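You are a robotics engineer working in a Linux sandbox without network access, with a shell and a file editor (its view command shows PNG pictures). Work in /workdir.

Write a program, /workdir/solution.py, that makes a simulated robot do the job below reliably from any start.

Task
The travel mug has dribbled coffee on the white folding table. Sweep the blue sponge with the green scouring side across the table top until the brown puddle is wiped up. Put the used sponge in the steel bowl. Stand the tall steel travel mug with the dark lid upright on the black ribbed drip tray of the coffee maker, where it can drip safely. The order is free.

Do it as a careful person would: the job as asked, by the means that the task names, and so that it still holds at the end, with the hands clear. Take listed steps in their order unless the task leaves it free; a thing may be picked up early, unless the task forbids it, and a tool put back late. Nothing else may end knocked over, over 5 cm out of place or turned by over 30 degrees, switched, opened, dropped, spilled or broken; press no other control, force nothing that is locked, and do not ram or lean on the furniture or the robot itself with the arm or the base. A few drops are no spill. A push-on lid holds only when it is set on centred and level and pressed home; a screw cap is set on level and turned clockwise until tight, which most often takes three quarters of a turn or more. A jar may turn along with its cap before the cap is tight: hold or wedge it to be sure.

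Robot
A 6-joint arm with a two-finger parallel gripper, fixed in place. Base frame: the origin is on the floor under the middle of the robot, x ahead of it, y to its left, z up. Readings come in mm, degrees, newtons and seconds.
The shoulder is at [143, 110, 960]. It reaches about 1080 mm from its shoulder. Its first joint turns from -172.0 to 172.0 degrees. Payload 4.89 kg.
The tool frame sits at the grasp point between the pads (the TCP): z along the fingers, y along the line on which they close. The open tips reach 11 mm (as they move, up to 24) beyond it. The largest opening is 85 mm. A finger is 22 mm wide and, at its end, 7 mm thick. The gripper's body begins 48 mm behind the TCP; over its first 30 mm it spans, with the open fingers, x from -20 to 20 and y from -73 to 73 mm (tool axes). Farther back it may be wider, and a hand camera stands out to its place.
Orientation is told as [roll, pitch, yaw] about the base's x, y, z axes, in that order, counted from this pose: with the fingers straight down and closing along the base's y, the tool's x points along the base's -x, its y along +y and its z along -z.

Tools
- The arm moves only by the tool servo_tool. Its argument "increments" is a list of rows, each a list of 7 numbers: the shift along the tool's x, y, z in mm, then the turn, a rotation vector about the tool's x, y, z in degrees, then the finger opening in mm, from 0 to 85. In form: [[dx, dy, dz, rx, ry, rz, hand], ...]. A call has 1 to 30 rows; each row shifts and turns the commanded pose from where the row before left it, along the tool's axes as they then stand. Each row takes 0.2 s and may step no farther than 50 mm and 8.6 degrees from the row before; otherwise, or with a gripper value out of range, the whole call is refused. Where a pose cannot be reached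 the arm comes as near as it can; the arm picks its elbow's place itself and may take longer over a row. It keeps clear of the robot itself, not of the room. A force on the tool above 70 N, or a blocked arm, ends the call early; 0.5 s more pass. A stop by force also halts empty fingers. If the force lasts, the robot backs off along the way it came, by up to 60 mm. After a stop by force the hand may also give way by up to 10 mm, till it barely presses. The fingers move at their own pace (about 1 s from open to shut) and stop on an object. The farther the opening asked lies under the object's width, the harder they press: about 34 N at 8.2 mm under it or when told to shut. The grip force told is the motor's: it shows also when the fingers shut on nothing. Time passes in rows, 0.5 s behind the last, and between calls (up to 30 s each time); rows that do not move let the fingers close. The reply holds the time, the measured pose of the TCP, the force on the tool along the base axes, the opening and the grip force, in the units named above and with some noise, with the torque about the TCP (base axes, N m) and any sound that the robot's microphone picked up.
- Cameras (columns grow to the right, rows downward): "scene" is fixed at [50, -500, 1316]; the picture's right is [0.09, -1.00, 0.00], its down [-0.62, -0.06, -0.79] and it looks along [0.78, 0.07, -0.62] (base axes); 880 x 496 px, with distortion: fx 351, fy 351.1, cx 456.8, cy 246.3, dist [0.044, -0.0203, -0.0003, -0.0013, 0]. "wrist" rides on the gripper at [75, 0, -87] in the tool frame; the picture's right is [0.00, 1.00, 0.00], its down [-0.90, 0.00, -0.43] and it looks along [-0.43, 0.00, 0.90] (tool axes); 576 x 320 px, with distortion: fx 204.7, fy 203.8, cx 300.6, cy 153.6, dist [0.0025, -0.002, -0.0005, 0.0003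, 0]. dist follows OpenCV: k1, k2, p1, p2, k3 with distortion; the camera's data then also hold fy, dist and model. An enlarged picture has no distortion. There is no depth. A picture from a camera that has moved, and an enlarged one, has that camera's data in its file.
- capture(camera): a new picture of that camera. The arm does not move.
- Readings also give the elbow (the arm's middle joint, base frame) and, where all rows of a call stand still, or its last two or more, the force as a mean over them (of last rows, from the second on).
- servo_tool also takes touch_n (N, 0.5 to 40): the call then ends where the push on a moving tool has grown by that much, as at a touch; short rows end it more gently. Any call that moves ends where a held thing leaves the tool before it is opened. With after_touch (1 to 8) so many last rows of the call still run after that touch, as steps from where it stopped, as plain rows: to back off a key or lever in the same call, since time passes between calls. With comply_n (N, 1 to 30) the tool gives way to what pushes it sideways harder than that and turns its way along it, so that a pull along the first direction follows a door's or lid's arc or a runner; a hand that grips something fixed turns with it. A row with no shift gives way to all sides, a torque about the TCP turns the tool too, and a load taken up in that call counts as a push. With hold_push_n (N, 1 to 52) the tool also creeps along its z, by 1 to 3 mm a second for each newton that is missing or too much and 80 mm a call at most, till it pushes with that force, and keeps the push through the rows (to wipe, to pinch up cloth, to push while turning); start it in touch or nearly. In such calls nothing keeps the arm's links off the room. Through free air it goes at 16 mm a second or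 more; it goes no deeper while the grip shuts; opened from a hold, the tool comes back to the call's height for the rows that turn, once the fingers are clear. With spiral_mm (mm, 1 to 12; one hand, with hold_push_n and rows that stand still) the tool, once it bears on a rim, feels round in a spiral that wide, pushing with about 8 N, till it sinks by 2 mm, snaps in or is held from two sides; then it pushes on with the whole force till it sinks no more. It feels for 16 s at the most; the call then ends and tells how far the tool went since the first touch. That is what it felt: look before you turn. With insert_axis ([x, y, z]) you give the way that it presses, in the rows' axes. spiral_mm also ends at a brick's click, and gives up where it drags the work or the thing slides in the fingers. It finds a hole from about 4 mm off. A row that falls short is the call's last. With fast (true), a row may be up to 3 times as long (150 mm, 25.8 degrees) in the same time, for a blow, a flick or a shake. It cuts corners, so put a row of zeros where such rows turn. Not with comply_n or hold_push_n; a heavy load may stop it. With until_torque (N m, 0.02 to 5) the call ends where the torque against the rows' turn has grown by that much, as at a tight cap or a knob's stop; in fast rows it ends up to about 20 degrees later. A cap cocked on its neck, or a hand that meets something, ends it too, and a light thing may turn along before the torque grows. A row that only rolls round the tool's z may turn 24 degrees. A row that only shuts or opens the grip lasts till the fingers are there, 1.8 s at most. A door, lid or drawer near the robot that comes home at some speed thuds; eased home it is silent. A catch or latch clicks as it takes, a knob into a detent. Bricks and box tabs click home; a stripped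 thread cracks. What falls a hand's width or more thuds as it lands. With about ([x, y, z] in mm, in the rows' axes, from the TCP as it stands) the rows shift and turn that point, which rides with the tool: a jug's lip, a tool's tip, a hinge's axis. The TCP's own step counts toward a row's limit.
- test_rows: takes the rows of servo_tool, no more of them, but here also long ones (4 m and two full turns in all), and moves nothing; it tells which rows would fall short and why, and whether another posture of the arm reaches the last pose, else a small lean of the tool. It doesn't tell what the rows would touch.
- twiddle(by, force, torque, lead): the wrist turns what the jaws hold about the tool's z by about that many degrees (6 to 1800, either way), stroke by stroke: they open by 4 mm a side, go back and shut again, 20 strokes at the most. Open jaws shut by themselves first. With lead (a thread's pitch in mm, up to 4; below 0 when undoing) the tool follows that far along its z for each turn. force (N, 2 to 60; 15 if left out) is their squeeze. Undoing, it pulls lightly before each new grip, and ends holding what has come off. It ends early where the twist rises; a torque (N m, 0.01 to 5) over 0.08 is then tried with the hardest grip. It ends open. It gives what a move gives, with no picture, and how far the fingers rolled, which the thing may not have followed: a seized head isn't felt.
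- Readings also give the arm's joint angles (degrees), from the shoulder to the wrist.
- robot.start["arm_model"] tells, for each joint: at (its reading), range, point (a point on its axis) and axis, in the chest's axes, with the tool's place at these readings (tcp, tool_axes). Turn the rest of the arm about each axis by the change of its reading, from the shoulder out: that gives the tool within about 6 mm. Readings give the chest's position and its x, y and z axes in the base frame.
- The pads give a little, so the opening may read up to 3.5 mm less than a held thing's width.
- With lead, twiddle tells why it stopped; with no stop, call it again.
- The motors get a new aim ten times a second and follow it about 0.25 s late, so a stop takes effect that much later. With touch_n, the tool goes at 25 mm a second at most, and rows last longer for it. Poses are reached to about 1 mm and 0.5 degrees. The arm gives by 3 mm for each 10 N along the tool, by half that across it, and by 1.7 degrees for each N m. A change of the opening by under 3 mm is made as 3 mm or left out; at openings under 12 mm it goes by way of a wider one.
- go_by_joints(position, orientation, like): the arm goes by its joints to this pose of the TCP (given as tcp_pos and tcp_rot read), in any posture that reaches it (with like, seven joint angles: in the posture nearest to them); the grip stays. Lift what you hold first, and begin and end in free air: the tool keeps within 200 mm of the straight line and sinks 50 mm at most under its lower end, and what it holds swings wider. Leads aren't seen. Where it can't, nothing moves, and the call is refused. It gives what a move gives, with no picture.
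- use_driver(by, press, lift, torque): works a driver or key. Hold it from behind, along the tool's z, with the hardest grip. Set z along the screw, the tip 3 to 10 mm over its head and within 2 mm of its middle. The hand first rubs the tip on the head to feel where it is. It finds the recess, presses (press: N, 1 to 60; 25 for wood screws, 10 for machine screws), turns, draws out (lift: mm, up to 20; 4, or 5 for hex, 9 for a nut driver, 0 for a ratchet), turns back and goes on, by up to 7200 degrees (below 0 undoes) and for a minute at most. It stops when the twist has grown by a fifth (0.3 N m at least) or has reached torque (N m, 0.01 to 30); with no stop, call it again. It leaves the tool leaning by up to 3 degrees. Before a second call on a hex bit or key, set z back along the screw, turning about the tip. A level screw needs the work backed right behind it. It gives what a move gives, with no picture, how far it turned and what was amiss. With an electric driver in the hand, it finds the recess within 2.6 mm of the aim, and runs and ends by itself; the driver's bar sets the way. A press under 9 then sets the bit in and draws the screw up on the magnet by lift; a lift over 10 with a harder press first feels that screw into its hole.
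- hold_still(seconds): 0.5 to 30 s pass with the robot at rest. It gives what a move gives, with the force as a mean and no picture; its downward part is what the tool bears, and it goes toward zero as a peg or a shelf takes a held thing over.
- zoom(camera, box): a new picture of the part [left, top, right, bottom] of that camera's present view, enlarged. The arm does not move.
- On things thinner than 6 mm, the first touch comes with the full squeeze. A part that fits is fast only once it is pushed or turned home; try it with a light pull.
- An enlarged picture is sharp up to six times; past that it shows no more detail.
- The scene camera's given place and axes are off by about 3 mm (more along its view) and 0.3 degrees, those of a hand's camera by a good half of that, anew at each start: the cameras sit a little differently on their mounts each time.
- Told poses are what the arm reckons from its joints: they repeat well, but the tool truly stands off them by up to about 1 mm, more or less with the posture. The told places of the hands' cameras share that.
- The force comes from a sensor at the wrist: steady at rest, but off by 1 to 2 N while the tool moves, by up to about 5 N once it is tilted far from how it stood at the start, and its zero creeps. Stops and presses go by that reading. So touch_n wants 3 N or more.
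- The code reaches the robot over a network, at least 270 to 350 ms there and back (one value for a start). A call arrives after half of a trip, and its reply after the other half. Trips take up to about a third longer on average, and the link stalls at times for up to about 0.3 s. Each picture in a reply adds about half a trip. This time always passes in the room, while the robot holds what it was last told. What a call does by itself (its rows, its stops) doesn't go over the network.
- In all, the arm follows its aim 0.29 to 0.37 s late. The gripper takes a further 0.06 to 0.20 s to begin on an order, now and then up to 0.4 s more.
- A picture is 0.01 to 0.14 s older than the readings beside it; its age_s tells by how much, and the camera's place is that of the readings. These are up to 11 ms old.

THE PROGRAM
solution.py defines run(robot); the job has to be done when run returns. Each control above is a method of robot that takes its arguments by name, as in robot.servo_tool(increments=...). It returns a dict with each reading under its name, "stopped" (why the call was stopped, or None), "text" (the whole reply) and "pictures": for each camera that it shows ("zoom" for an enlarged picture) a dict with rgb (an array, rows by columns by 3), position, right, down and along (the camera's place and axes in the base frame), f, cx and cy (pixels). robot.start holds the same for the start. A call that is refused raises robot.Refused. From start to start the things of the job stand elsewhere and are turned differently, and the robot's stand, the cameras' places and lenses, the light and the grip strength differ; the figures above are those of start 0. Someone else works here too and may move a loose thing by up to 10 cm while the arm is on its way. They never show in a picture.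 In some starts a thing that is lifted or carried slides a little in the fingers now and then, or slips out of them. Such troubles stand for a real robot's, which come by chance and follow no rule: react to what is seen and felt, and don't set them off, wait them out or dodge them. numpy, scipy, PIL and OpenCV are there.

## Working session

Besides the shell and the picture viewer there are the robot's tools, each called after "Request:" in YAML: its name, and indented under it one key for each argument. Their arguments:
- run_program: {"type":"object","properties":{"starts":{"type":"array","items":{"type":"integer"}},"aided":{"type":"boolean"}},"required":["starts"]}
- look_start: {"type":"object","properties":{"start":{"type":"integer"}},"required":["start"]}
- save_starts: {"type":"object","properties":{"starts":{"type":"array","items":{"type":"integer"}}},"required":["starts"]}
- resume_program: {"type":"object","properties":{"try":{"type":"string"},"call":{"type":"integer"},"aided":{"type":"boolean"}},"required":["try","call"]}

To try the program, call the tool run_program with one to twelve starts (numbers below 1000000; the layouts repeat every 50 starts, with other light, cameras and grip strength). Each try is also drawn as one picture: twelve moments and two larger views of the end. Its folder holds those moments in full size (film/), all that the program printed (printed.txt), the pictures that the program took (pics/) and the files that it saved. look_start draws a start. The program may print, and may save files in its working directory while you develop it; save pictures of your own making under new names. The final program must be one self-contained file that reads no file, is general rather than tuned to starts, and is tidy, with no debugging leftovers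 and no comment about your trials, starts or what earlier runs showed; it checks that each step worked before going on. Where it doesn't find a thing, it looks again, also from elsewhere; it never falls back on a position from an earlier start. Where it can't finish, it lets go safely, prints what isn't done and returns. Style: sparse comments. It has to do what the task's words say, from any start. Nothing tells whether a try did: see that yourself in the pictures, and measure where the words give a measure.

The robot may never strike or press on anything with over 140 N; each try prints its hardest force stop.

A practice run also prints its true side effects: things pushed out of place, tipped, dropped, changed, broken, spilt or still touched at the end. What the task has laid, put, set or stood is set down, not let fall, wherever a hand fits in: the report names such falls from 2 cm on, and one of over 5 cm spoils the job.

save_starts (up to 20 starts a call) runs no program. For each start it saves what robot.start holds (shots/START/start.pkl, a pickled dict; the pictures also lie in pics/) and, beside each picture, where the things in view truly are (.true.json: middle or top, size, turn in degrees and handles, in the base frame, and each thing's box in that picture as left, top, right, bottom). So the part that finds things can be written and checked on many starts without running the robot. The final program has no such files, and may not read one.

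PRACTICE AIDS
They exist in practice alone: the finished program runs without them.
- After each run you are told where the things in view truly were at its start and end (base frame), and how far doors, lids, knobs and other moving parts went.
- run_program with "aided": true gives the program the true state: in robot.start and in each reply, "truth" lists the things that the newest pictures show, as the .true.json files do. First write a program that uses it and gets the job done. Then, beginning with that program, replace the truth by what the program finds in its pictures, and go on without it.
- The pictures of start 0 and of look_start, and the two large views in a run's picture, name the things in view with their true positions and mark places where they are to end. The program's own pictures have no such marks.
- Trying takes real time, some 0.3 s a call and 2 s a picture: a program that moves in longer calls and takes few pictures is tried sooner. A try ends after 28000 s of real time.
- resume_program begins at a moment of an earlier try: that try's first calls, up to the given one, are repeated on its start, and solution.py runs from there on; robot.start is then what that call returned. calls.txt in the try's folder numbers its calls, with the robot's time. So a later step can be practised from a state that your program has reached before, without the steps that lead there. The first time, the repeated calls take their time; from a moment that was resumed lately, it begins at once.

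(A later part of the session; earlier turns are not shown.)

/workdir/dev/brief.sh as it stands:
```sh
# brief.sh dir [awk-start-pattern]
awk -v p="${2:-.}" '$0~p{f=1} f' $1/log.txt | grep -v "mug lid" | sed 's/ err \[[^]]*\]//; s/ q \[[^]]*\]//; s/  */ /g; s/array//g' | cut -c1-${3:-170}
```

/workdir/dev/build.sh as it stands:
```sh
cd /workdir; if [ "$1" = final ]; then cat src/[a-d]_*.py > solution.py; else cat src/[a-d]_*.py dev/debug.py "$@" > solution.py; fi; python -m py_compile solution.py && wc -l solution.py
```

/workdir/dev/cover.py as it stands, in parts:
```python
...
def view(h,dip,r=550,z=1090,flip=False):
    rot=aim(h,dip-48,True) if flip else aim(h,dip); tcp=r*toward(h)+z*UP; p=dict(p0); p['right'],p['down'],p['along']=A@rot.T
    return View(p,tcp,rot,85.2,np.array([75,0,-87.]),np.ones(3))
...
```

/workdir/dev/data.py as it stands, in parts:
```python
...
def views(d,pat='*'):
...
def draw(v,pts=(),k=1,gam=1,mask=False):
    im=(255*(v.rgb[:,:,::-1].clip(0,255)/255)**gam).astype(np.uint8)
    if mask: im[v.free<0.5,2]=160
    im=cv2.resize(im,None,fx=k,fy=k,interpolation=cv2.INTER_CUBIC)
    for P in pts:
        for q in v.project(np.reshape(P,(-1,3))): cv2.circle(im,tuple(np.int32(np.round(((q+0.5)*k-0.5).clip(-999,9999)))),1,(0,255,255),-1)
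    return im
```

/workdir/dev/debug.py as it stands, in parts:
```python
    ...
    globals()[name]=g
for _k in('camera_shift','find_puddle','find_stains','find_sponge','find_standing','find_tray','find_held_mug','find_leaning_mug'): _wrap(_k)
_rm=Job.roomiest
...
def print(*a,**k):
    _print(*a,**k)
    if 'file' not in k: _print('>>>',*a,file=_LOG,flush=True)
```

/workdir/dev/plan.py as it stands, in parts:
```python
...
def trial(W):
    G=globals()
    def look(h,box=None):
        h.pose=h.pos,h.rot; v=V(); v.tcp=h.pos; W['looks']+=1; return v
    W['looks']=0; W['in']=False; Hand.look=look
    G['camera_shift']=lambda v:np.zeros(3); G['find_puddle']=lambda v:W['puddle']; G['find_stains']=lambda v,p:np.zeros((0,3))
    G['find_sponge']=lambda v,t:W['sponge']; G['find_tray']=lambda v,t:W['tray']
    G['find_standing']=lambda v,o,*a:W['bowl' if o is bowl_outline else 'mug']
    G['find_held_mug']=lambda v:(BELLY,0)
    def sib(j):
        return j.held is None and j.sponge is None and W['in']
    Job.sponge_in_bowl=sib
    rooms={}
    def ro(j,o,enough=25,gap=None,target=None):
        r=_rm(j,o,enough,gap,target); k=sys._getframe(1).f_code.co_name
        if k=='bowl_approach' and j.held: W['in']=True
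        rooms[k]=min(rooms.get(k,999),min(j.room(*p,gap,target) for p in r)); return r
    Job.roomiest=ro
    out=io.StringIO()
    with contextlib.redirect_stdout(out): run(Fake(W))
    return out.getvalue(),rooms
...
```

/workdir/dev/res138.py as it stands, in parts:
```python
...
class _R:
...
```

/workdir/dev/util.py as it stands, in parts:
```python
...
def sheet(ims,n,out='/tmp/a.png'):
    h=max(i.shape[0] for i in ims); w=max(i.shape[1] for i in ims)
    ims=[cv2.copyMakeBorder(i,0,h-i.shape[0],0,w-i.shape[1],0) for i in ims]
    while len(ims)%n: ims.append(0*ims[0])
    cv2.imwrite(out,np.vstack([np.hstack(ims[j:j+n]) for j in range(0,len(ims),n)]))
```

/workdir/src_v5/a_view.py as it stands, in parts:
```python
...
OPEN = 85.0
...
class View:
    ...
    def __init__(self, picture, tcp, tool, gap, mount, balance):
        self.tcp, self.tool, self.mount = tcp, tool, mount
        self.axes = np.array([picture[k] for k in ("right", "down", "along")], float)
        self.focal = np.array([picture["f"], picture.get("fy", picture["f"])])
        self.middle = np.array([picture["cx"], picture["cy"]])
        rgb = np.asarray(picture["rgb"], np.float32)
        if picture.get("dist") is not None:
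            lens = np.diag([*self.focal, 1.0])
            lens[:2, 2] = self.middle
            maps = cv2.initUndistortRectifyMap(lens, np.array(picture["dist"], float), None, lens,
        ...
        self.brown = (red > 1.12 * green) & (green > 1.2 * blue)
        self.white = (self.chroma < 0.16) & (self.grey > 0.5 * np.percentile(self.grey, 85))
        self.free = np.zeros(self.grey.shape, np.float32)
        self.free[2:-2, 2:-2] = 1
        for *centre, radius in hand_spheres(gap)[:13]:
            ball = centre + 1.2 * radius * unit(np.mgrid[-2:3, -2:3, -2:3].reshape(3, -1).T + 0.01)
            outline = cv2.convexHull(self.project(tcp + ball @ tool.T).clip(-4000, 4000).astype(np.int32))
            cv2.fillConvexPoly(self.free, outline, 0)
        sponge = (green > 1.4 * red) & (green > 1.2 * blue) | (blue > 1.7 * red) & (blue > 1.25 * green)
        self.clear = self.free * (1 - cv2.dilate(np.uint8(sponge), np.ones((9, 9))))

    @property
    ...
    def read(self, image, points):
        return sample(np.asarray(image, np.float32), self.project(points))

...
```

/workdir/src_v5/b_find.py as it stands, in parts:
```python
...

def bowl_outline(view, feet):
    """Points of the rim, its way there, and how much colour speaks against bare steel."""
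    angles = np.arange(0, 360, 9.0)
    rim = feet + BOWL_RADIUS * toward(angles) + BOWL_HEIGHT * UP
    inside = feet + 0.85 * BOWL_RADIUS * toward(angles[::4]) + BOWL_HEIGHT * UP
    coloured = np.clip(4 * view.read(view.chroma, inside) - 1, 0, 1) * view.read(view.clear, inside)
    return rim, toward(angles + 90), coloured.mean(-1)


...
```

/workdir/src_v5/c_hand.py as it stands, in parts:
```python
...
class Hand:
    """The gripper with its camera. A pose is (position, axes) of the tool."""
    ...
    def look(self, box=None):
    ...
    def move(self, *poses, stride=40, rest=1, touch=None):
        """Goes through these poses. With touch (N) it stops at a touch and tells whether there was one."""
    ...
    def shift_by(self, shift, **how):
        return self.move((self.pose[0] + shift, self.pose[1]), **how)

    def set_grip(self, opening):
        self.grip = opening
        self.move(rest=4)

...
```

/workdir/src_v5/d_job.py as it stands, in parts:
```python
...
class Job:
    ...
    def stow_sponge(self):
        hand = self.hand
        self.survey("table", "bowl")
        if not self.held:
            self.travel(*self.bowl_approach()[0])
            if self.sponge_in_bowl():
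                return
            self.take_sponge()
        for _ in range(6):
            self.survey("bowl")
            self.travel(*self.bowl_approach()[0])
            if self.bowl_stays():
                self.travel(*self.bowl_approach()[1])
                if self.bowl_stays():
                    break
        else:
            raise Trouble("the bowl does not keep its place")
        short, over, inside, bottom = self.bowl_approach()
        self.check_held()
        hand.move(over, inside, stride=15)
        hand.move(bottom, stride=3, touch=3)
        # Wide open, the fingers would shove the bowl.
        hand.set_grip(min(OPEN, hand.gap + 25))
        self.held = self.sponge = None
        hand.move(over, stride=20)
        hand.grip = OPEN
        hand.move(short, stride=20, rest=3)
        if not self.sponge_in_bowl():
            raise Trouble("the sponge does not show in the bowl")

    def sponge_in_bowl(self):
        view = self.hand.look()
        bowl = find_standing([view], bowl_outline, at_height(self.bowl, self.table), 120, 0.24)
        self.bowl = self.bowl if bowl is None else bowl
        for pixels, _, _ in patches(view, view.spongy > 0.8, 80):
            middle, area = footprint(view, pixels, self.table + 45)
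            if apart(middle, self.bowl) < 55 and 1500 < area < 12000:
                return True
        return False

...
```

View /workdir/runs/037_start74/film.png

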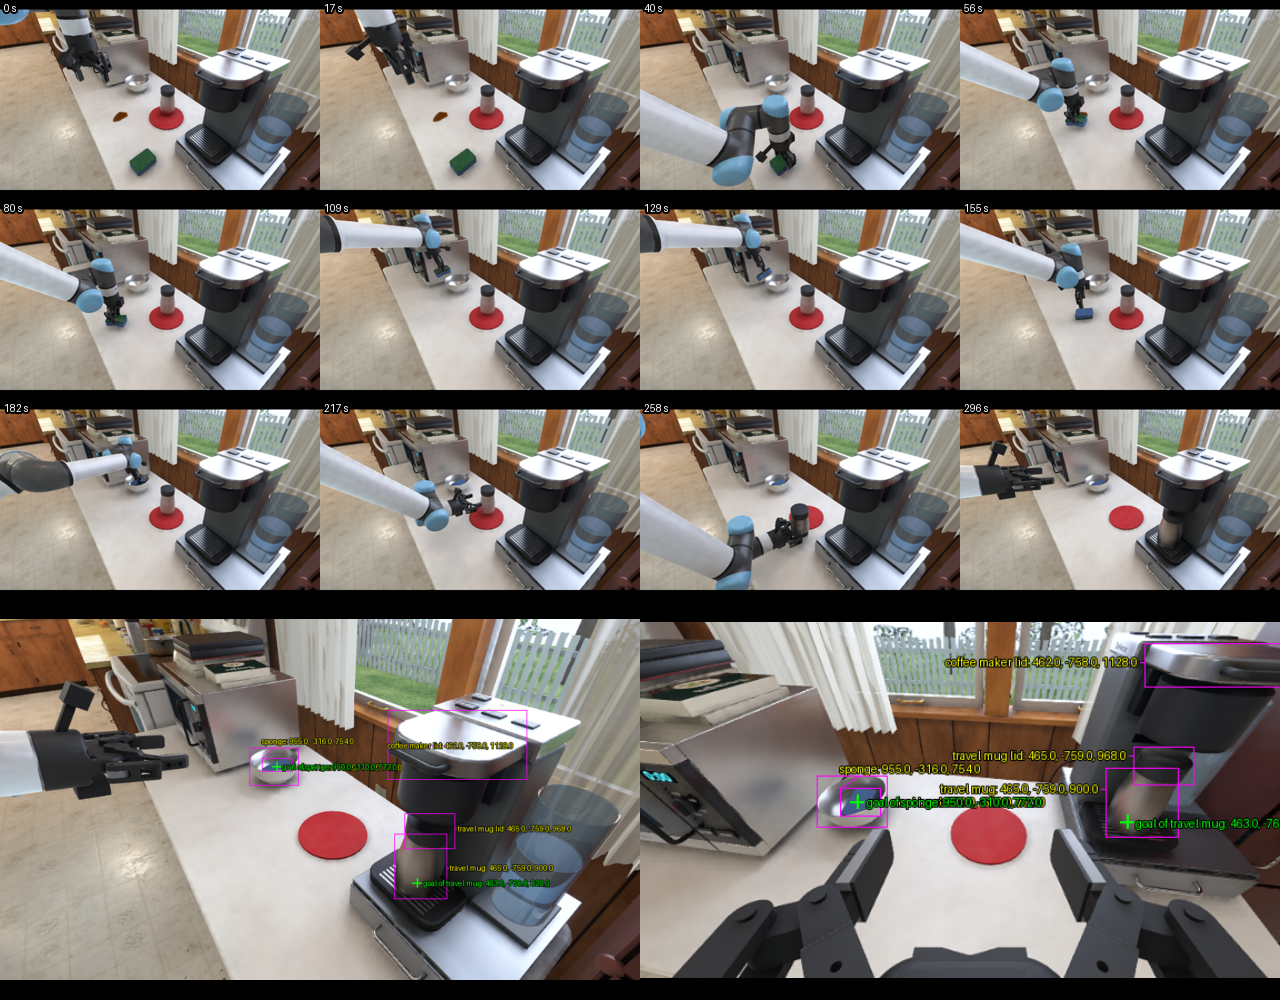

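```bash
cd /workdir/dev; cat > s74.py <<'E'
from data import *
d='/workdir/runs/037_start74'; V=views(d,'1[3-6]*'); ims=[draw(v,gam=.7) for v in V.values()]
for t,v in V.items(): print(t,v.T['sponge'])
sheet(ims,2)
E
python s74.py; ls ../runs/037_start74/film; sed -n 58,75p ../runs/037_start74/calls.txt; cd ..; for d in runs/03[1-9]_* runs/029_*; do echo $d $(grep -A3 "stow_sponge 1.*TOUCH" $d/log.txt | grep -E "TOUCH|## +sponge|set_grip" | sed 's/.*rel/rel/; s/.* F /F /; s/  */ /g' | head -3| tr '\n' ' '); done
```

```text
13_bowl_stays {'name': 'sponge', 'centre': [890.0, -242.0, 887.0], 'corners': [[897.0, -296.0, 882.0], [943.0, -253.0, 882.0], [880.0, -189.0, 892.0], [838.0, -228.0, 893.0]], 'top_z': 909.0}
14_bowl_stays {'name': 'sponge', 'centre': [946.0, -304.0, 848.0], 'corners': [[953.0, -358.0, 842.0], [999.0, -315.0, 843.0], [936.0, -250.0, 853.0], [894.0, -290.0, 854.0]], 'top_z': 870.0}
15_sponge_in_bowl {'name': 'sponge', 'centre': [876.0, -254.0, 878.0], 'corners': [[821.0, -254.0, 868.0], [889.0, -305.0, 895.0], [930.0, -255.0, 888.0], [862.0, -204.0, 860.0]], 'top_z': 916.0}
16_sponge_in_bowl {'name': 'sponge', 'centre': [875.0, -258.0, 877.0], 'corners': [[820.0, -257.0, 871.0], [889.0, -308.0, 897.0], [930.0, -259.0, 883.0], [860.0, -209.0, 856.0]], 'top_z': 917.0}
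00_0s.png
01_17s.png
02_40s.png
03_56s.png
04_80s.png
05_109s.png
06_129s.png
07_155s.png
08_182s.png
09_217s.png
10_258s.png
11_296s.png
58 99.5 s hold_still
59 99.8 s capture
60 101.8 s hold_still
61 102.1 s zoom
62 102.8 s test_rows
63 109.5 s servo_tool
64 110.8 s hold_still
65 111.1 s capture
66 112.1 s test_rows
67 114.1 s servo_tool
68 115.4 s hold_still
69 115.7 s capture
70 118.9 s servo_tool
71 122.0 s servo_tool
72 124.1 s servo_tool
73 126.4 s servo_tool
74 128.9 s servo_tool
75 130.2 s hold_still
runs/031_start138 F [-0.6 0.5 2.7] gap 43.1 6.0 t 140.2 TOUCH rel [-2.3 0. 16.4] F [0. 0.6 0.5] gap 68.5 0.1 t 142.3
runs/031_start29 F [-0.7 0. 0.8] gap 44.8 5.5 t 135.2 TOUCH rel [-2.5 -0. 15.8] F [ 0.1 -0.3 -0.8] gap 70.1 0.0 t 137.4
runs/031_start38 F [-0.6 0.6 1.1] gap 43.7 6.4 t 124.5 TOUCH rel [ 0.7 0.2 14.9] F [-0.4 0.5 -0.4] gap 68.9 0.1 t 126.8
runs/031_start5 F [-0.6 0.8 1.4] gap 42.8 5.9 t 142.5 TOUCH rel [-0.6 0.1 16.7] F [ 0. 0.5 -0.6] gap 67.9 0.1 t 144.6
runs/031_start88 F [0. 0.3 1.2] gap 43.6 5.5 t 124.8 TOUCH rel [-0.3 -0.1 19.1] F [ 0.7 0. -0.2] gap 68.4 0.0 t 127.0
runs/032_start138
runs/033_start138
runs/034_start138
runs/035_start138
runs/036_start127 F [-0.4 0.5 0.7] gap 42.8 6.2 t 129.2 TOUCH rel [-3.5 -0.1 17.4] F [ 0.2 -0.2 -0.6] gap 67.7 0.0 t 131.7
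runs/036_start138 F [-0.6 0.3 3.6] gap 43.1 5.8 t 140.1 TOUCH rel [-3.8 -0.2 11.6] F [0.3 0.6 0.2] gap 68.5 0.0 t 142.3
runs/036_start188 F [-1.1 0.1 1.9] gap 43.7 5.6 t 136.4 TOUCH rel [-1. -0.1 17.3] F [-0.3 0.5 0.6] gap 68.5 0.0 t 138.7
runs/036_start68 F [ 0.6 -0.4 2.1] gap 43.6 5.6 t 139.7 TOUCH rel [-1.8 0.7 18.4] F [0.8 0.1 0.4] gap 68.4 0.1 t 141.8
runs/036_start72 F [0. 0.5 2.3] gap 42.9 5.8 t 128.2 TOUCH rel [-0.9 -1.3 15.7] F [-0.5 0.3 0. ] gap 67.5 0.0 t 130.4
runs/037_start182 F [-0.6 0.2 1.6] gap 44.0 6.3 t 138.2 TOUCH rel [-1.1 0.5 14.7] F [-0.2 0.1 -0.8] gap 68.9 0.1 t 140.4
runs/037_start185 F [-2.1 0.3 2.3] gap 43.6 5.7 t 127.4 TOUCH rel [-0.3 0.8 16.7] F [-0.8 -0.3 0.9] gap 68.8 0.1 t 129.8
runs/037_start69 F [0. 0.4 2.5] gap 43.2 5.7 t 125.8 TOUCH rel [-0.5 -2.2 15.2] F [ 0.6 -0.1 0.4] gap 68.4 0.2 t 128.0
runs/037_start70 F [-0.3 0.6 0.7] gap 43.5 5.2 t 144.3 TOUCH rel [-0.7 -0.5 18.1] F [ 0.4 0.9 -0.8] gap 68.3 0.1 t 146.4
runs/037_start74 F [-0.6 0.1 0.9] gap 42.8 6.0 t 122.0 TOUCH rel [ 0.2 0.1 16.4] F [ 0.3 0. -1.2] gap 67.5 0.1 t 124.1
runs/037_start76 F [-0.1 0.6 2.7] gap 44.5 6.2 t 129.8 TOUCH rel [-1.5 0.9 19.1] F [-0.1 0. 1.5] gap 69.4 0.0 t 132.0
runs/029_start35
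runs/029_start36
runs/029_start37
runs/029_start38
runs/029_start39grep: runs/029_start35/log.txt: No such file or directory
grep: runs/029_start36/log.txt: No such file or directory
grep: runs/029_start37/log.txt: No such file or directory
grep: runs/029_start38/log.txt: No such file or directory
grep: runs/029_start39/log.txt: No such file or directory
```

View /tmp/a.png

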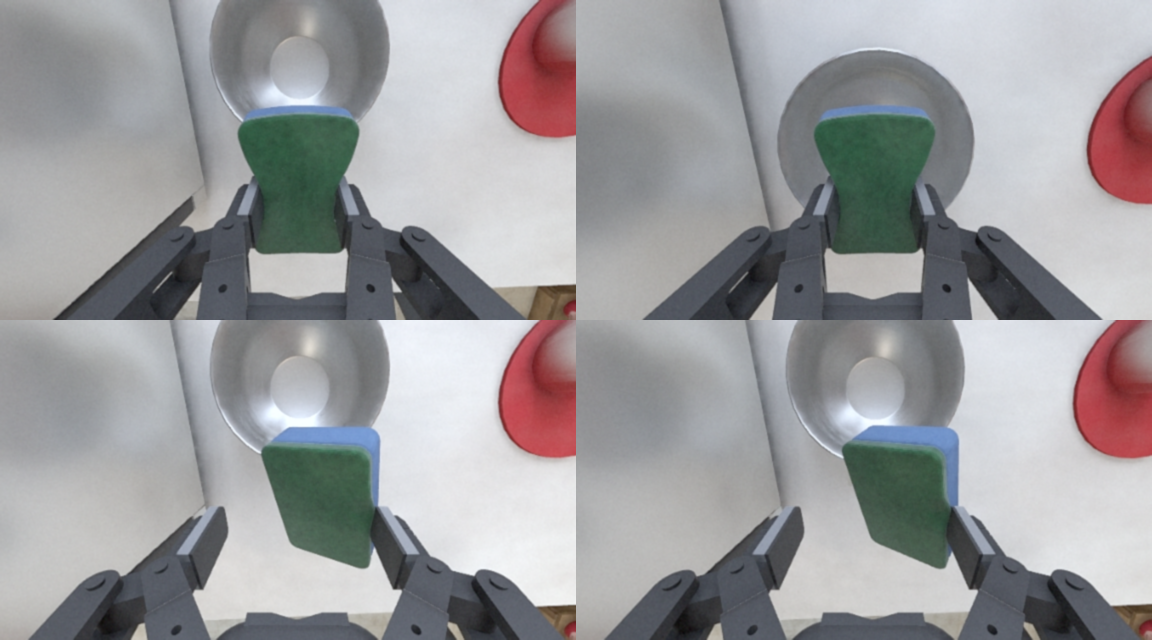

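```bash
cd /workdir; cat > dev/exp74a.py <<'E'
def snag(h): return h.look()
def snagZ(h): return h.look([170,60,430,260])
def run(robot):
    h=Hand(_R(robot)); h.grip=42
    snagZ(h)
    h.set_grip(h.gap+25); snag(h); snagZ(h)
    for d in (15,15,15):
        h.shift_by(-d*h.rot[:,2],stride=15); snag(h); snagZ(h)
    h.shift_by(-55*h.rot[:,2],stride=20); snag(h)
E
sh dev/build.sh dev/res138.py dev/exp74a.py
```

```text
1119 solution.py
```

Request:
resume_program:
  try: "037_start74"
  call: 71
  aided: true

```text
start 74: the program ran to its end; ended at 149 s after 26 calls; force stops 0; side effects: none; picture: runs/038_start74/film.png
truly, at the start (base frame, mm): sponge middle [387.0, -506.0, 736.0]; steel bowl middle [950.0, -309.0, 760.0], turned 30.0 degrees; travel mug middle [728.0, -559.0, 806.0], turned 135.0 degrees; coffee maker drip tray top [463.0, -760.0, 820.0], turned -135.0 degrees; travel mug lid middle [728.0, -559.0, 874.0], turned 135.0 degrees; coffee maker lid middle [462.0, -758.0, 1128.0], turned to -0.0 degrees (shut 0.0, open 80.0)
truly, at the end (base frame, mm): sponge middle [956.0, -317.0, 754.0]; steel bowl middle [950.0, -310.0, 760.0], turned 30.0 degrees; travel mug middle [728.0, -559.0, 806.0], turned 135.0 degrees; coffee maker drip tray top [463.0, -760.0, 820.0], turned -135.0 degrees; microwave start key middle [954.0, -58.0, 812.0], slid to -0.0 (shut 0.0, open 2.0); microwave time dial middle [969.0, -37.0, 892.0], turned to 0.0 degrees (shut 0.0, open 270.0); cookbook middle [1131.0, -156.0, 1022.0], turned 136.0 degrees; microwave stop key middle [990.0, -22.0, 812.0], slid to -0.0 (shut 0.0, open 2.0); cookbook middle [1124.0, -149.0, 1046.0], turned 132.0 degrees; travel mug lid middle [728.0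, -559.0, 874.0], turned 135.0 degrees; microwave middle [1244.0, -31.0, 866.0], turned -135.0 degrees; silicone trivet middle [686.0, -559.0, 723.0], turned 135.0 degrees
truly, parts that move: coffee maker lid turns from 0 (shut) to 80 (open) degrees: -0 at the start, -0 to -0 on the way, -0 at the end; small cup key slides from 0 (shut) to 2 (open) mm: -0 at the start, -0 to -0 on the way, -0 at the end; medium cup key slides from 0 (shut) to 2 (open) mm: -0 at the start, -0 to -0 on the way, -0 at the end; pod drawer slides from 0 (shut) to 240 (open) mm: 0 at the start, 0 to 0 on the way, 0 at the end; microwave time dial turns from 0 (shut) to 270 (open) degrees: 0 at the start, 0 to 0 on the way, 0 at the end; microwave start key slides from 0 (shut) to 2 (open) mm: -0 at the start, -0 to -0 on the way, -0 at the end; microwave stop key slides from 0 (shut) to 2 (open) mm: -0 at the start, -0 to -0 on the way, -0 at the end
```

```bash
cd /workdir/dev; sh brief.sh ../runs/038_start74 . 140 | grep -E "sponge|move"; cat > s74.py <<'E'
from data import *
d='/workdir/runs/'+sys.argv[1]; V=views(d,'*Z'); ims=[cv2.resize(draw(v,gam=.7),(420,323)) for v in V.values()]
sheet(ims,3)
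E
python s74.py 038_start74
```

```text
 ## sponge [ 957. -317. 750.] rel [ 0.7 0.2 21.4] 
 ## sponge [ 956. -317. 754.] rel [ 0.8 0.7 16.3] 
 move run/set_grip 0 [ 954.1 -313.9 769.9] err F [ 0.1 -0.5 -1.2] gap 67.5 0.0 t 126.4 
 move run/shift_by 1 [ 952.3 -312.4 784.9] F [ 0.9 -0.6 -1.1] gap 67.5 0.1 t 131.4 
 move run/shift_by 1 [ 950.8 -310.2 799.3] F [ 0.2 -0.3 -0.9] gap 67.5 0.0 t 136.4 
 move run/shift_by 1 [ 949.5 -308.3 814.2] F [ 0.2 -0.3 -0.7] gap 67.5 0.0 t 141.3 
 move run/shift_by 1 [ 943. -301.8 868.9] F [-0.1 -0.1 -0.7] gap 67.5 0.1 t 146.7 
```

View /tmp/a.png

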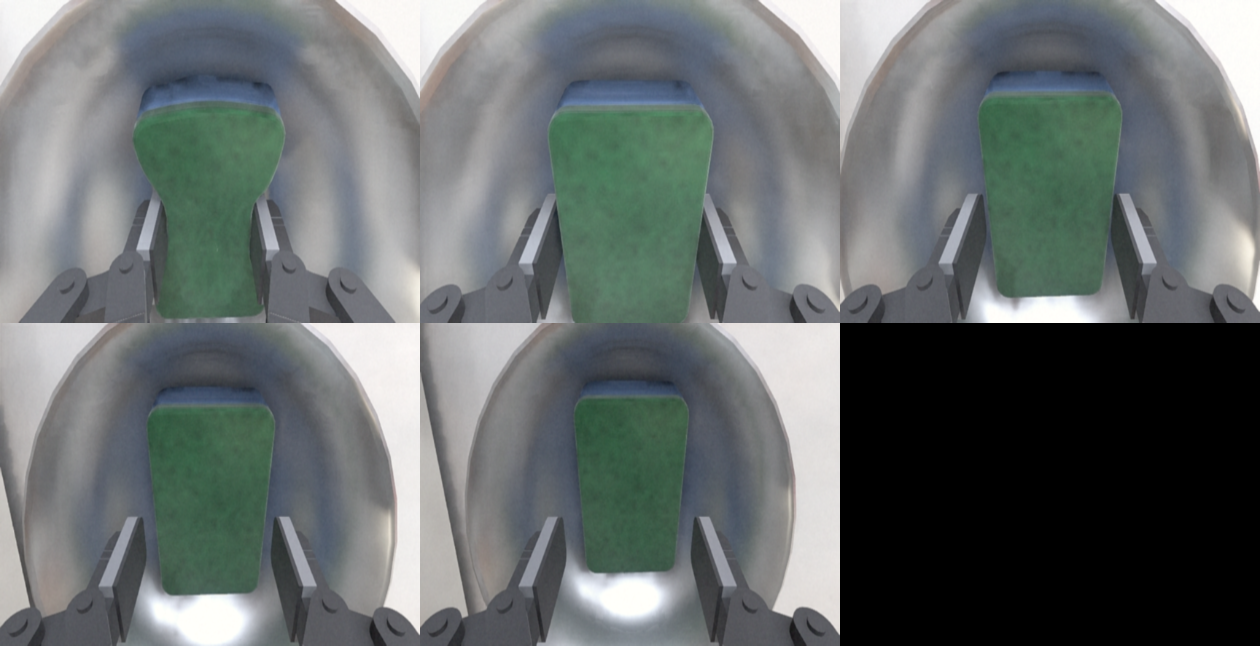

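```bash
cd /workdir; cat > dev/exp74b.py <<'E'
def snag(h): return h.look()
def run(robot):
    h=Hand(_R(robot)); h.grip=67.5
    snag(h)
    z=h.rot[:,2].copy(); base=h.pos+102*z; rot=h.rot
    def on(): return np.linalg.norm(np.array(_S['T']['sponge']['centre'])-h.pos)<60
    h.move((base-65*z,rot),stride=5); snag(h); print('start',on())
    h.move((base,rot),stride=3,touch=3); snag(h)
    h.move((base-65*z,rot),stride=5); snag(h); print('lowered',on())
    if on():
        h.move((base,rot),stride=3,touch=3); p=h.pos
        h.move(*[(p,rot@Rotation.from_euler('z',a,degrees=True).as_matrix()) for a in (20,-20,0)]); snag(h)
        h.move((base-65*z,rot),stride=5); snag(h); print('twisted',on())
    if on():
        h.move((base,rot),stride=3,touch=3); h.set_grip(42); h.set_grip(80); snag(h)
        h.move((base-65*z,rot),stride=5); snag(h); print('regripped',on())
E
sh dev/build.sh dev/res138.py dev/exp74b.py
```

```text
1126 solution.py
```

Request:
resume_program:
  try: "037_start74"
  call: 73
  aided: true

```text
start 74: the program ran to its end; ended at 147 s after 12 calls; force stops 0; side effects: none; picture: runs/039_start74/film.png
truly, at the start (base frame, mm): sponge middle [387.0, -506.0, 736.0]; steel bowl middle [950.0, -309.0, 760.0], turned 30.0 degrees; travel mug middle [728.0, -559.0, 806.0], turned 135.0 degrees; coffee maker drip tray top [463.0, -760.0, 820.0], turned -135.0 degrees; travel mug lid middle [728.0, -559.0, 874.0], turned 135.0 degrees; coffee maker lid middle [462.0, -758.0, 1128.0], turned to -0.0 degrees (shut 0.0, open 80.0)
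truly, at the end (base frame, mm): sponge middle [953.0, -316.0, 755.0]; steel bowl middle [950.0, -310.0, 760.0], turned 30.0 degrees; travel mug middle [728.0, -559.0, 806.0], turned 135.0 degrees; coffee maker drip tray top [463.0, -760.0, 820.0], turned -135.0 degrees; microwave start key middle [954.0, -58.0, 812.0], slid to -0.0 (shut 0.0, open 2.0); microwave stop key middle [990.0, -22.0, 812.0], slid to -0.0 (shut 0.0, open 2.0); cookbook middle [1131.0, -156.0, 1022.0], turned 136.0 degrees; cookbook middle [1124.0, -149.0, 1046.0], turned 132.0 degrees; travel mug lid middle [728.0, -559.0, 874.0], turned 135.0 degrees; microwave middle [1244.0, -31.0, 866.0], turned -135.0 degrees; silicone trivet middle [686.0, -559.0, 723.0], turned 135.0 degrees
truly, parts that move: coffee maker lid turns from 0 (shut) to 80 (open) degrees: -0 at the start, -0 to -0 on the way, -0 at the end; microwave start key slides from 0 (shut) to 2 (open) mm: -0 at the start, -0 to -0 on the way, -0 at the end; microwave stop key slides from 0 (shut) to 2 (open) mm: -0 at the start, -0 to -0 on the way, -0 at the end
start True
lowered False
```

```bash
cd /workdir/dev; sh brief.sh ../runs/039_start74 . 140 | grep -E "sponge|move"; cat > s74b.py <<'E'
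from data import *
ims=[]
def pts(v):
    tip=np.interp(v.gap,(0,50,85),(24,21,11))
    return v.tcp+np.array([[(x,s*(v.gap/2-9),tip) for x in (-8,0,8,16)] for s in(-1,1)])@v.tool.T
def strict(v):
    r,g,b=np.moveaxis(v.rgb+2,2,0); return (g > 1.4 * r) & (g > 1.2 * b) | (b > 1.7 * r) & (b > 1.25 * g)
for d,p in (('039_start74','*'),('038_start74','*snag'),('037_start74','1[56]*')):
    for t,v in list(views('/workdir/runs/'+d,p).items())[-4:]:
        im=draw(v,[pts(v)],gam=.7); cv2.putText(im,f"{d} {t} {v.read(strict(v),pts(v)).mean(1)}",(4,300),0,.6,(0,255,255),2); ims.append(cv2.resize(im,None,fx=.74,fy=.74))
sheet(ims,3)
E
python s74b.py
```

```text
 ## sponge [ 937. -312. 830.] rel [-2.1 11.3 42. ] 
 ## sponge [ 941. -316. 794.] rel [-2.7 10.6 41.6] 
 move <module>/run 1 [ 945.7 -305.4 835.4] F [ 0.8 0. -0.6] gap 67.5 0.1 t 131.5 
 ## sponge [ 953. -316. 752.] rel [-2.5 1.6 18.2] 
 move <module>/run 1 [ 953.7 -314.4 770.4] F [-0.4 -0.4 0. ] gap 67.5 0.0 t 138.8 
 ## sponge [ 953. -316. 755.] rel [-1.7 1.9 81. ] 
 move <module>/run 1 [ 945.9 -305.3 835. ] F [ 0.1 -0.7 -1.3] gap 67.5 0.0 t 144.6 
```

View /tmp/a.png

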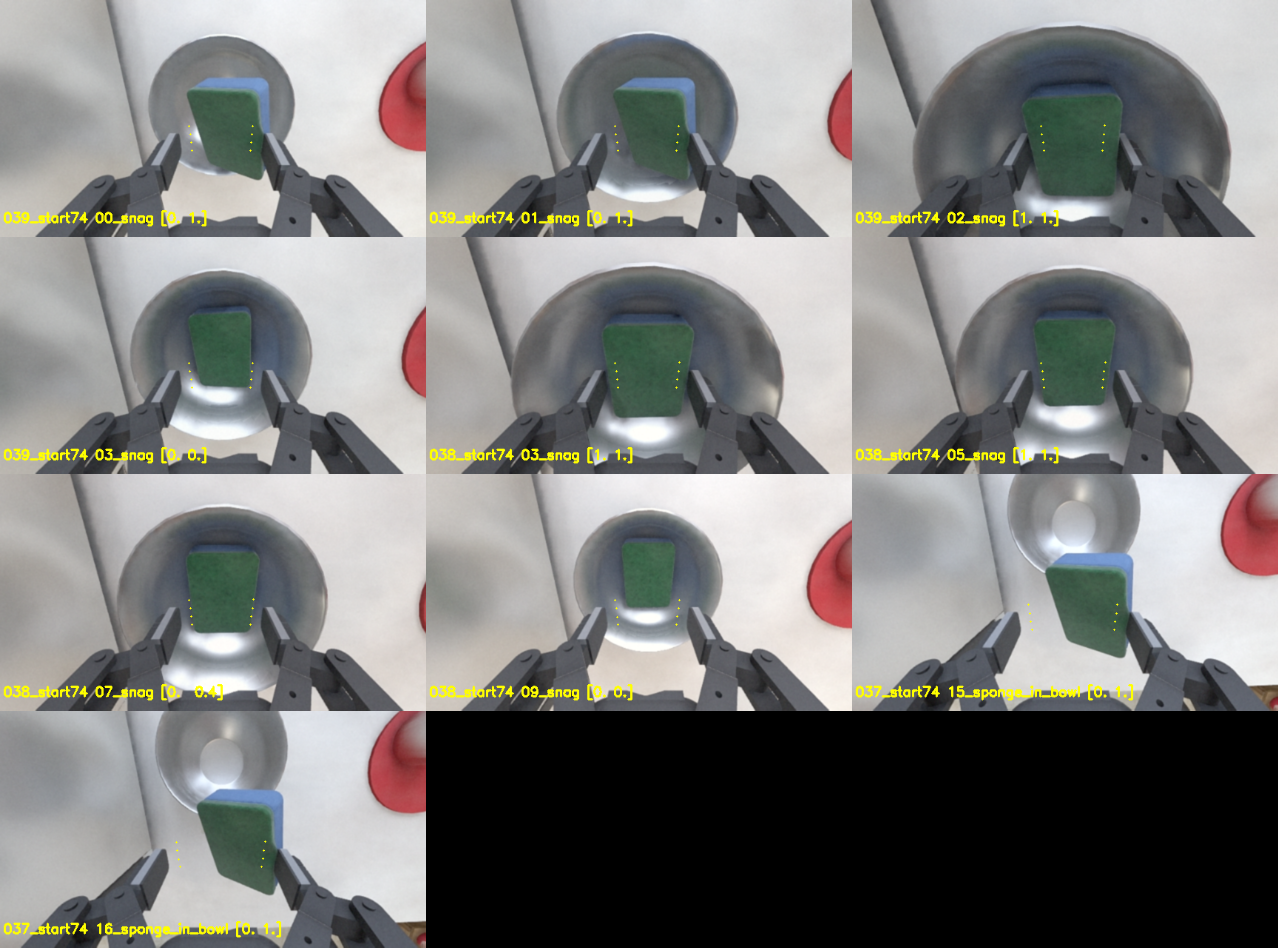

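```bash
cd /workdir; python - <<'E'
def sub(f,a,b):
    s=open(f).read(); assert s.count(a)==1,(f,a,s.count(a)); open(f,'w').write(s.replace(a,b))
A,B,D='src/a_view.py','src/b_find.py','src/d_job.py'
sub(A,"self.tcp, self.tool, self.mount = tcp, tool, mount","self.tcp, self.tool, self.gap, self.mount = tcp, tool, gap, mount")
sub(A,'''        sponge = (green > 1.4 * red) & (green > 1.2 * blue) | (blue > 1.7 * red) & (blue > 1.25 * green)
        self.clear = self.free * (1 - cv2.dilate(np.uint8(sponge), np.ones((9, 9))))
''','''        self.foam = (green > 1.4 * red) & (green > 1.2 * blue) | (blue > 1.7 * red) & (blue > 1.25 * green)
        self.clear = self.free * (1 - cv2.dilate(np.uint8(self.foam), np.ones((9, 9))))
''')
sub(B,'''def bowl_outline''','''def sponge_on_finger(view):
    """Whether the sponge shows right at the inside of a fingertip."""
    points = np.array([[(x, side * (view.gap / 2 - 8), 16) for x in (-8, 0, 8, 16)] for side in (-1, 1)])
    return view.read(view.foam, view.tcp + points @ view.tool.T).mean(1).max() > 0.6


def bowl_outline''')
sub(D,'''        hand.set_grip(min(OPEN, hand.gap + 25))
        self.held = self.sponge = None
        hand.move(over, stride=20)
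''','''        hand.set_grip(min(OPEN, hand.gap + 32))
        self.held = self.sponge = None
        self.leave_sponge()
        hand.move(over, stride=20)
''')
sub(D,'''    def sponge_in_bowl(self):''','''    def leave_sponge(self):
        """Draws the fingers off the sponge, and sets it down again if it catches on one."""
        hand = self.hand
        pos, rot = hand.pose
        for _ in range(4):
            hand.move((pos - 65 * rot[:, 2], rot), stride=5)
            if not sponge_on_finger(hand.look()):
                return
            hand.move((pos, rot), stride=3, touch=3)

    def sponge_in_bowl(self):''')
sub('dev/debug.py',"'find_held_mug',","'find_held_mug','sponge_on_finger',")
sub('dev/plan.py',"G['find_held_mug']=","G['sponge_on_finger']=lambda v:False; G['find_held_mug']=")
E
cd dev; python - <<'E'
from data import *
for d,p in (('039_start74','*'),('038_start74','*snag'),('037_start74','1[56]*')):
    print(d,[(t,bool(sponge_on_finger(v))) for t,v in views('/workdir/runs/'+d,p).items()])
E
python plan.py 0 60 0 -45; cat farbowl.py; cd ..; sh dev/build.sh; for d in runs/0*/log.txt; do echo $d $(grep -m1 "## steel bowl" $d | sed 's/rel.*//; s/.*\[//; s/\]//' | awk '{printf "%d", sqrt($1*$1+$2*$2)}'); done | sort -k2 -n | tail -6
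```

```text
039_start74 [('00_snag', True), ('01_snag', True), ('02_snag', True), ('03_snag', False)]
038_start74 [('01_snag', True), ('03_snag', True), ('05_snag', True), ('07_snag', False), ('09_snag', False)]
037_start74 [('15_sponge_in_bowl', True), ('16_sponge_in_bowl', True)]
0 of 60
_product=product
def product(*a):
    if len(a)==3 and a[2]==(0,11,22): a=((50,45),a[1],(22,))
    return _product(*a)
1118 solution.py
runs/018_start77/log.txt 1018
runs/036_start127/log.txt 1018
runs/007_start25/log.txt 1049
runs/016_start75/log.txt 1049
runs/027_start75/log.txt 1049
runs/028_start125/log.txt 1049
```

Request:
run_program:
  starts: [74,175,133,177]
  aided: true

```text
start 74: the program ran to its end; ended at 238 s after 133 calls; force stops 0; side effects: none; picture: runs/040_start74/film.png
truly, at the start (base frame, mm): sponge middle [387.0, -506.0, 736.0]; steel bowl middle [950.0, -309.0, 760.0], turned 30.0 degrees; travel mug middle [728.0, -559.0, 806.0], turned 135.0 degrees; coffee maker drip tray top [463.0, -760.0, 820.0], turned -135.0 degrees; travel mug lid middle [728.0, -559.0, 874.0], turned 135.0 degrees; coffee maker lid middle [462.0, -758.0, 1128.0], turned to -0.0 degrees (shut 0.0, open 80.0)
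truly, at the end (base frame, mm): sponge middle [956.0, -317.0, 754.0]; steel bowl middle [950.0, -310.0, 760.0], turned 30.0 degrees; travel mug middle [465.0, -760.0, 900.0], turned 135.0 degrees; coffee maker drip tray top [463.0, -760.0, 820.0], turned -135.0 degrees; coffee maker lid middle [462.0, -758.0, 1128.0], turned to -0.0 degrees (shut 0.0, open 80.0); travel mug lid middle [465.0, -760.0, 968.0], turned 135.0 degrees
truly, parts that move: coffee maker lid turns from 0 (shut) to 80 (open) degrees: -0 at the start, -0 to -0 on the way, -0 at the end; small cup key slides from 0 (shut) to 2 (open) mm: -0 at the start, -0 to -0 on the way, -0 at the end; medium cup key slides from 0 (shut) to 2 (open) mm: -0 at the start, -0 to -0 on the way, -0 at the end; pod drawer slides from 0 (shut) to 240 (open) mm: 0 at the start, 0 to 0 on the way, 0 at the end; microwave time dial turns from 0 (shut) to 270 (open) degrees: 0 at the start, 0 to 0 on the way, 0 at the end; large cup key slides from 0 (shut) to 2 (open) mm: -0 at the start, -0 to -0 on the way, -0 at the end; coffee maker power key slides from 0 (shut) to 2 (open) mm: -0 at the start, -0 to -0 on the way, -0 at the end
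Done.

start 175: the program ran to its end; ended at 275 s after 146 calls; force stops 0; side effects: none; picture: runs/040_start175/film.png
truly, at the start (base frame, mm): steel bowl middle [955.0, -436.0, 760.0], turned 122.0 degrees; travel mug middle [693.0, -594.0, 806.0], turned 135.0 degrees; coffee maker drip tray top [428.0, -795.0, 820.0], turned -135.0 degrees; microwave time dial middle [933.0, -72.0, 892.0], turned to 0.0 degrees (shut 0.0, open 270.0); microwave start key middle [918.0, -94.0, 812.0], slid to -0.0 (shut 0.0, open 2.0); microwave stop key middle [955.0, -57.0, 812.0], slid to -0.0 (shut 0.0, open 2.0)
truly, at the end (base frame, mm): sponge middle [971.0, -457.0, 766.0]; steel bowl middle [958.0, -439.0, 760.0], turned 122.0 degrees; travel mug middle [428.0, -797.0, 900.0], turned 135.0 degrees; coffee maker drip tray top [428.0, -795.0, 820.0], turned -135.0 degrees; coffee maker lid middle [426.0, -793.0, 1128.0], turned to -0.0 degrees (shut 0.0, open 80.0)
truly, parts that move: microwave time dial turns from 0 (shut) to 270 (open) degrees: 0 at the start, 0 to 0 on the way, 0 at the end; microwave start key slides from 0 (shut) to 2 (open) mm: -0 at the start, -0 to -0 on the way, -0 at the end; microwave stop key slides from 0 (shut) to 2 (open) mm: -0 at the start, -0 to -0 on the way, -0 at the end; coffee maker lid turns from 0 (shut) to 80 (open) degrees: -0 at the start, -0 to -0 on the way, -0 at the end; pod drawer slides from 0 (shut) to 240 (open) mm: 0 at the start, 0 to 0 on the way, 0 at the end; small cup key slides from 0 (shut) to 2 (open) mm: -0 at the start, -0 to -0 on the way, -0 at the end; medium cup key slides from 0 (shut) to 2 (open) mm: -0 at the start, -0 to -0 on the way, -0 at the end; large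 cup key slides from 0 (shut) to 2 (open) mm: -0 at the start, -0 to -0 on the way, -0 at the end
Done.

start 133: the program ran to its end; ended at 322 s after 180 calls; force stops 0; side effects: none; picture: runs/040_start133/film.png
truly, at the start (base frame, mm): sponge middle [282.0, -387.0, 736.0]; steel bowl middle [798.0, -232.0, 760.0], turned 55.0 degrees; travel mug middle [658.0, -488.0, 806.0], turned 135.0 degrees; coffee maker drip tray top [393.0, -689.0, 820.0], turned -135.0 degrees; travel mug lid middle [658.0, -488.0, 874.0], turned 135.0 degrees; silicone trivet middle [615.0, -488.0, 723.0], turned 135.0 degrees
truly, at the end (base frame, mm): sponge middle [802.0, -236.0, 755.0]; steel bowl middle [798.0, -232.0, 760.0], turned 55.0 degrees; travel mug middle [393.0, -693.0, 900.0], turned 139.0 degrees; coffee maker drip tray top [393.0, -689.0, 820.0], turned -135.0 degrees; coffee maker lid middle [391.0, -687.0, 1128.0], turned to -0.0 degrees (shut 0.0, open 80.0); travel mug lid middle [393.0, -693.0, 968.0], turned 139.0 degrees; small cup key middle [497.0, -726.0, 1146.0], slid to -0.0 (shut 0.0, open 2.0); silicone trivet middle [615.0, -488.0, 723.0], turned 135.0 degrees
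truly, parts that move: microwave time dial turns from 0 (shut) to 270 (open) degrees: 0 at the start, 0 to 0 on the way, 0 at the end; microwave start key slides from 0 (shut) to 2 (open) mm: -0 at the start, -0 to -0 on the way, -0 at the end; coffee maker lid turns from 0 (shut) to 80 (open) degrees: -0 at the start, -0 to -0 on the way, -0 at the end; small cup key slides from 0 (shut) to 2 (open) mm: -0 at the start, -0 to -0 on the way, -0 at the end; medium cup key slides from 0 (shut) to 2 (open) mm: -0 at the start, -0 to -0 on the way, -0 at the end; large cup key slides from 0 (shut) to 2 (open) mm: -0 at the start, -0 to -0 on the way, -0 at the end; coffee maker power key slides from 0 (shut) to 2 (open) mm: -0 at the start, -0 to -0 on the way, -0 at the end; pod drawer slides from 0 (shut) to 240 (open) mm: 0 at the start, 0 to 0 on the way, 0 at the end
Trouble: the mug has slid in the fingers
Done.

start 177: the program ran to its end; ended at 241 s after 133 calls; force stops 0; side effects: none; picture: runs/040_start177/film.png
truly, at the start (base frame, mm): sponge middle [368.0, -612.0, 736.0]; steel bowl middle [948.0, -371.0, 760.0], turned -117.0 degrees; travel mug middle [693.0, -594.0, 806.0], turned 135.0 degrees; coffee maker drip tray top [428.0, -795.0, 820.0], turned -135.0 degrees; coffee maker lid middle [426.0, -793.0, 1128.0], turned to -0.0 degrees (shut 0.0, open 80.0); pod coffee maker middle [433.0, -878.0, 971.0], turned -135.0 degrees
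truly, at the end (base frame, mm): sponge middle [957.0, -383.0, 755.0]; steel bowl middle [949.0, -372.0, 760.0], turned -117.0 degrees; travel mug middle [428.0, -798.0, 900.0], turned 135.0 degrees; coffee maker drip tray top [428.0, -795.0, 820.0], turned -135.0 degrees; coffee maker lid middle [426.0, -793.0, 1128.0], turned to -0.0 degrees (shut 0.0, open 80.0)
truly, parts that move: coffee maker lid turns from 0 (shut) to 80 (open) degrees: -0 at the start, -0 to -0 on the way, -0 at the end; pod drawer slides from 0 (shut) to 240 (open) mm: 0 at the start, 0 to 0 on the way, 0 at the end; microwave start key slides from 0 (shut) to 2 (open) mm: -0 at the start, -0 to -0 on the way, -0 at the end; microwave time dial turns from 0 (shut) to 270 (open) degrees: 0 at the start, 0 to 0 on the way, 0 at the end; microwave stop key slides from 0 (shut) to 2 (open) mm: -0 at the start, -0 to -0 on the way, -0 at the end
Done.
```

```bash
cd /workdir; for d in runs/040_*; do echo == $d; grep -E "sponge_on_finger|find_held|>>>" $d/log.txt | sed 's/  */ /g; s/\[\].*//' | tr '\n' ';'; echo; done; sh dev/brief.sh runs/040_start175 "roomiest bowl_approach" 160 | sed -n 1,34p; cd dev; python - <<'E'
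from data import *
ims=[]
for d in ('040_start175','040_start177'):
    for p in ('*leave_sponge','*sponge_in_bowl'):
        ims+= [draw(v,gam=.7) for v in list(views('/workdir/runs/'+d,p).values())[-1:]]
sheet(ims,2)
E
```

```text
== runs/040_start133
 sponge_on_finger False ; find_held_mug [54.0, -1] ; find_held_mug [81.0, -8] ;>>> Trouble: the mug has slid in the fingers; find_held_mug [81.0, -8] ; find_held_mug [53.5, -1] ; find_held_mug [54.5, -2] ; find_held_mug [52.5, 1] ; find_held_mug [53.0, 0] ;>>> Done.;
== runs/040_start175
 sponge_on_finger False ; find_held_mug [54.5, -2] ; find_held_mug [53.5, -1] ; find_held_mug [53.0, 0] ; find_held_mug [54.0, -2] ;>>> Done.;
== runs/040_start177
 sponge_on_finger False ; find_held_mug [53.0, 0] ; find_held_mug [54.0, -2] ; find_held_mug [53.5, -1] ; find_held_mug [52.0, 1] ;>>> Done.;
== runs/040_start74
 sponge_on_finger False ; find_held_mug [53.5, -2] ; find_held_mug [57.5, 1] ; find_held_mug [58.0, 0] ; find_held_mug [56.5, 2] ;>>> Done.;
 roomiest bowl_approach 200.3 z [ 33. -47. -82.] x -55
 ## sponge [ 905. -369. 891.] rel [-0.4 0.4 24.8] 
 move stow_sponge/travel 1 [ 897.2 -357.3 911.4] F [-1.1 0.6 -0.2] gap 43.8 5.6 t 138.8 
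 look 16 bowl_stays [-0.96, 0.74, 0.06] 43.8
 find_standing bowl_outline [ 955.7 -435.2 724. ] [0.51, 0.15, 0.12, 0.12] 0.4 s
 roomiest bowl_approach 202.4 z [ 33. -47. -82.] x -54
 ## sponge [ 940. -414. 841.] rel [-0.4 -0. 25.5] 
 move stow_sponge/travel 1 [ 931.7 -402.4 862.1] F [-0.8 0.8 0.2] gap 43.8 5.6 t 143.7 
 look 17 bowl_stays [-0.85, 0.84, 0.38] 43.8
 find_standing bowl_outline [ 955.8 -435.2 723.6] [0.58, 0.19, 0.18, 0.13] 0.3 s
 roomiest bowl_approach 202.5 z [ 33. -47. -82.] x -54
 ## sponge [ 967. -452. 776.] rel [-0.4 0.2 25.2] 
 move persist/stow_sponge 2 [ 959. -440.4 796.9] F [-0.6 0.7 0.1] gap 43.8 5.4 t 149.2 
 ## sponge [ 973. -460. 763.] rel [ 0.3 0.9 21.2] 
 ## steel bowl [ 958. -439. 760.] rel [-22.6 0.9 8.9] 0
 move persist/stow_sponge 1 [ 966.5 -449.4 780.2] F [-0.4 0.8 2.2] gap 43.8 6.1 t 152.0 TOUCH 
 ## sponge [ 971. -457. 766.] rel [-0.5 0.3 16.5] 
 move stow_sponge/set_grip 0 [ 966. -449.5 779.8] err F [-0.5 0.9 -0.1] gap 75.6 0.0 t 154.3 
 move stow_sponge/leave_sponge 1 [ 944.4 -419.6 833.5] F [-0.5 0.7 -0.2] gap 75.6 0.1 t 158.2 
 look 18 leave_sponge [-0.5, 0.61, -0.3] 75.6
 sponge_on_finger False [] 0.0 s
 move persist/stow_sponge 1 [ 932.6 -402.6 862.2] F [-0.7 0.5 -0.4] gap 75.6 0.2 t 162.0 
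 move persist/stow_sponge 1 [ 900.5 -357.4 914.5] F [-0.3 0.7 -0.2] gap 85.0 0.1 t 164.3 
 look 19 sponge_in_bowl [-0.42, 0.76, -0.19] 85.0
 find_standing bowl_outline [ 961. -440.1 720.8] [0.46, 0.17, 0.15, 0.11] 0.4 s
 move posture/travel 1 [ 404.4 -343.6 1089.8] F [0.3 0. 0.3] gap 85.0 0.0 t 172.9 
 move sight_tray/travel 1 [ 366.7 -635.1 950. ] F [-0.9 1.3 0.7] gap 85.0 0.1 t 180.3 
 look 20 sight_trayZ [-1.08, 1.51, 0.59] 85.0
 find_tray [([ 431.6, -799.3, 820.1]), -44.84] [0.74, 0.74, 0.66] 0.8 s
 roomiest mug_approach 129.3 z [ 54. -83. -9.] x -57
 move take_mug/travel 1 [ 585.3 -488. 954.5] F [-1.7 1.2 0.4] gap 85.0 0.1 t 186.2 
 look 21 mug_stays [-1.78, 1.02, 0.51] 85.0
 find_standing mug_outline [ 693.4 -593.1 728.4] [0.52, 0.13, 0.18, 0.11] 0.5 s
 roomiest mug_approach 131.0 z [ 54. -83. -9.] x -57
```

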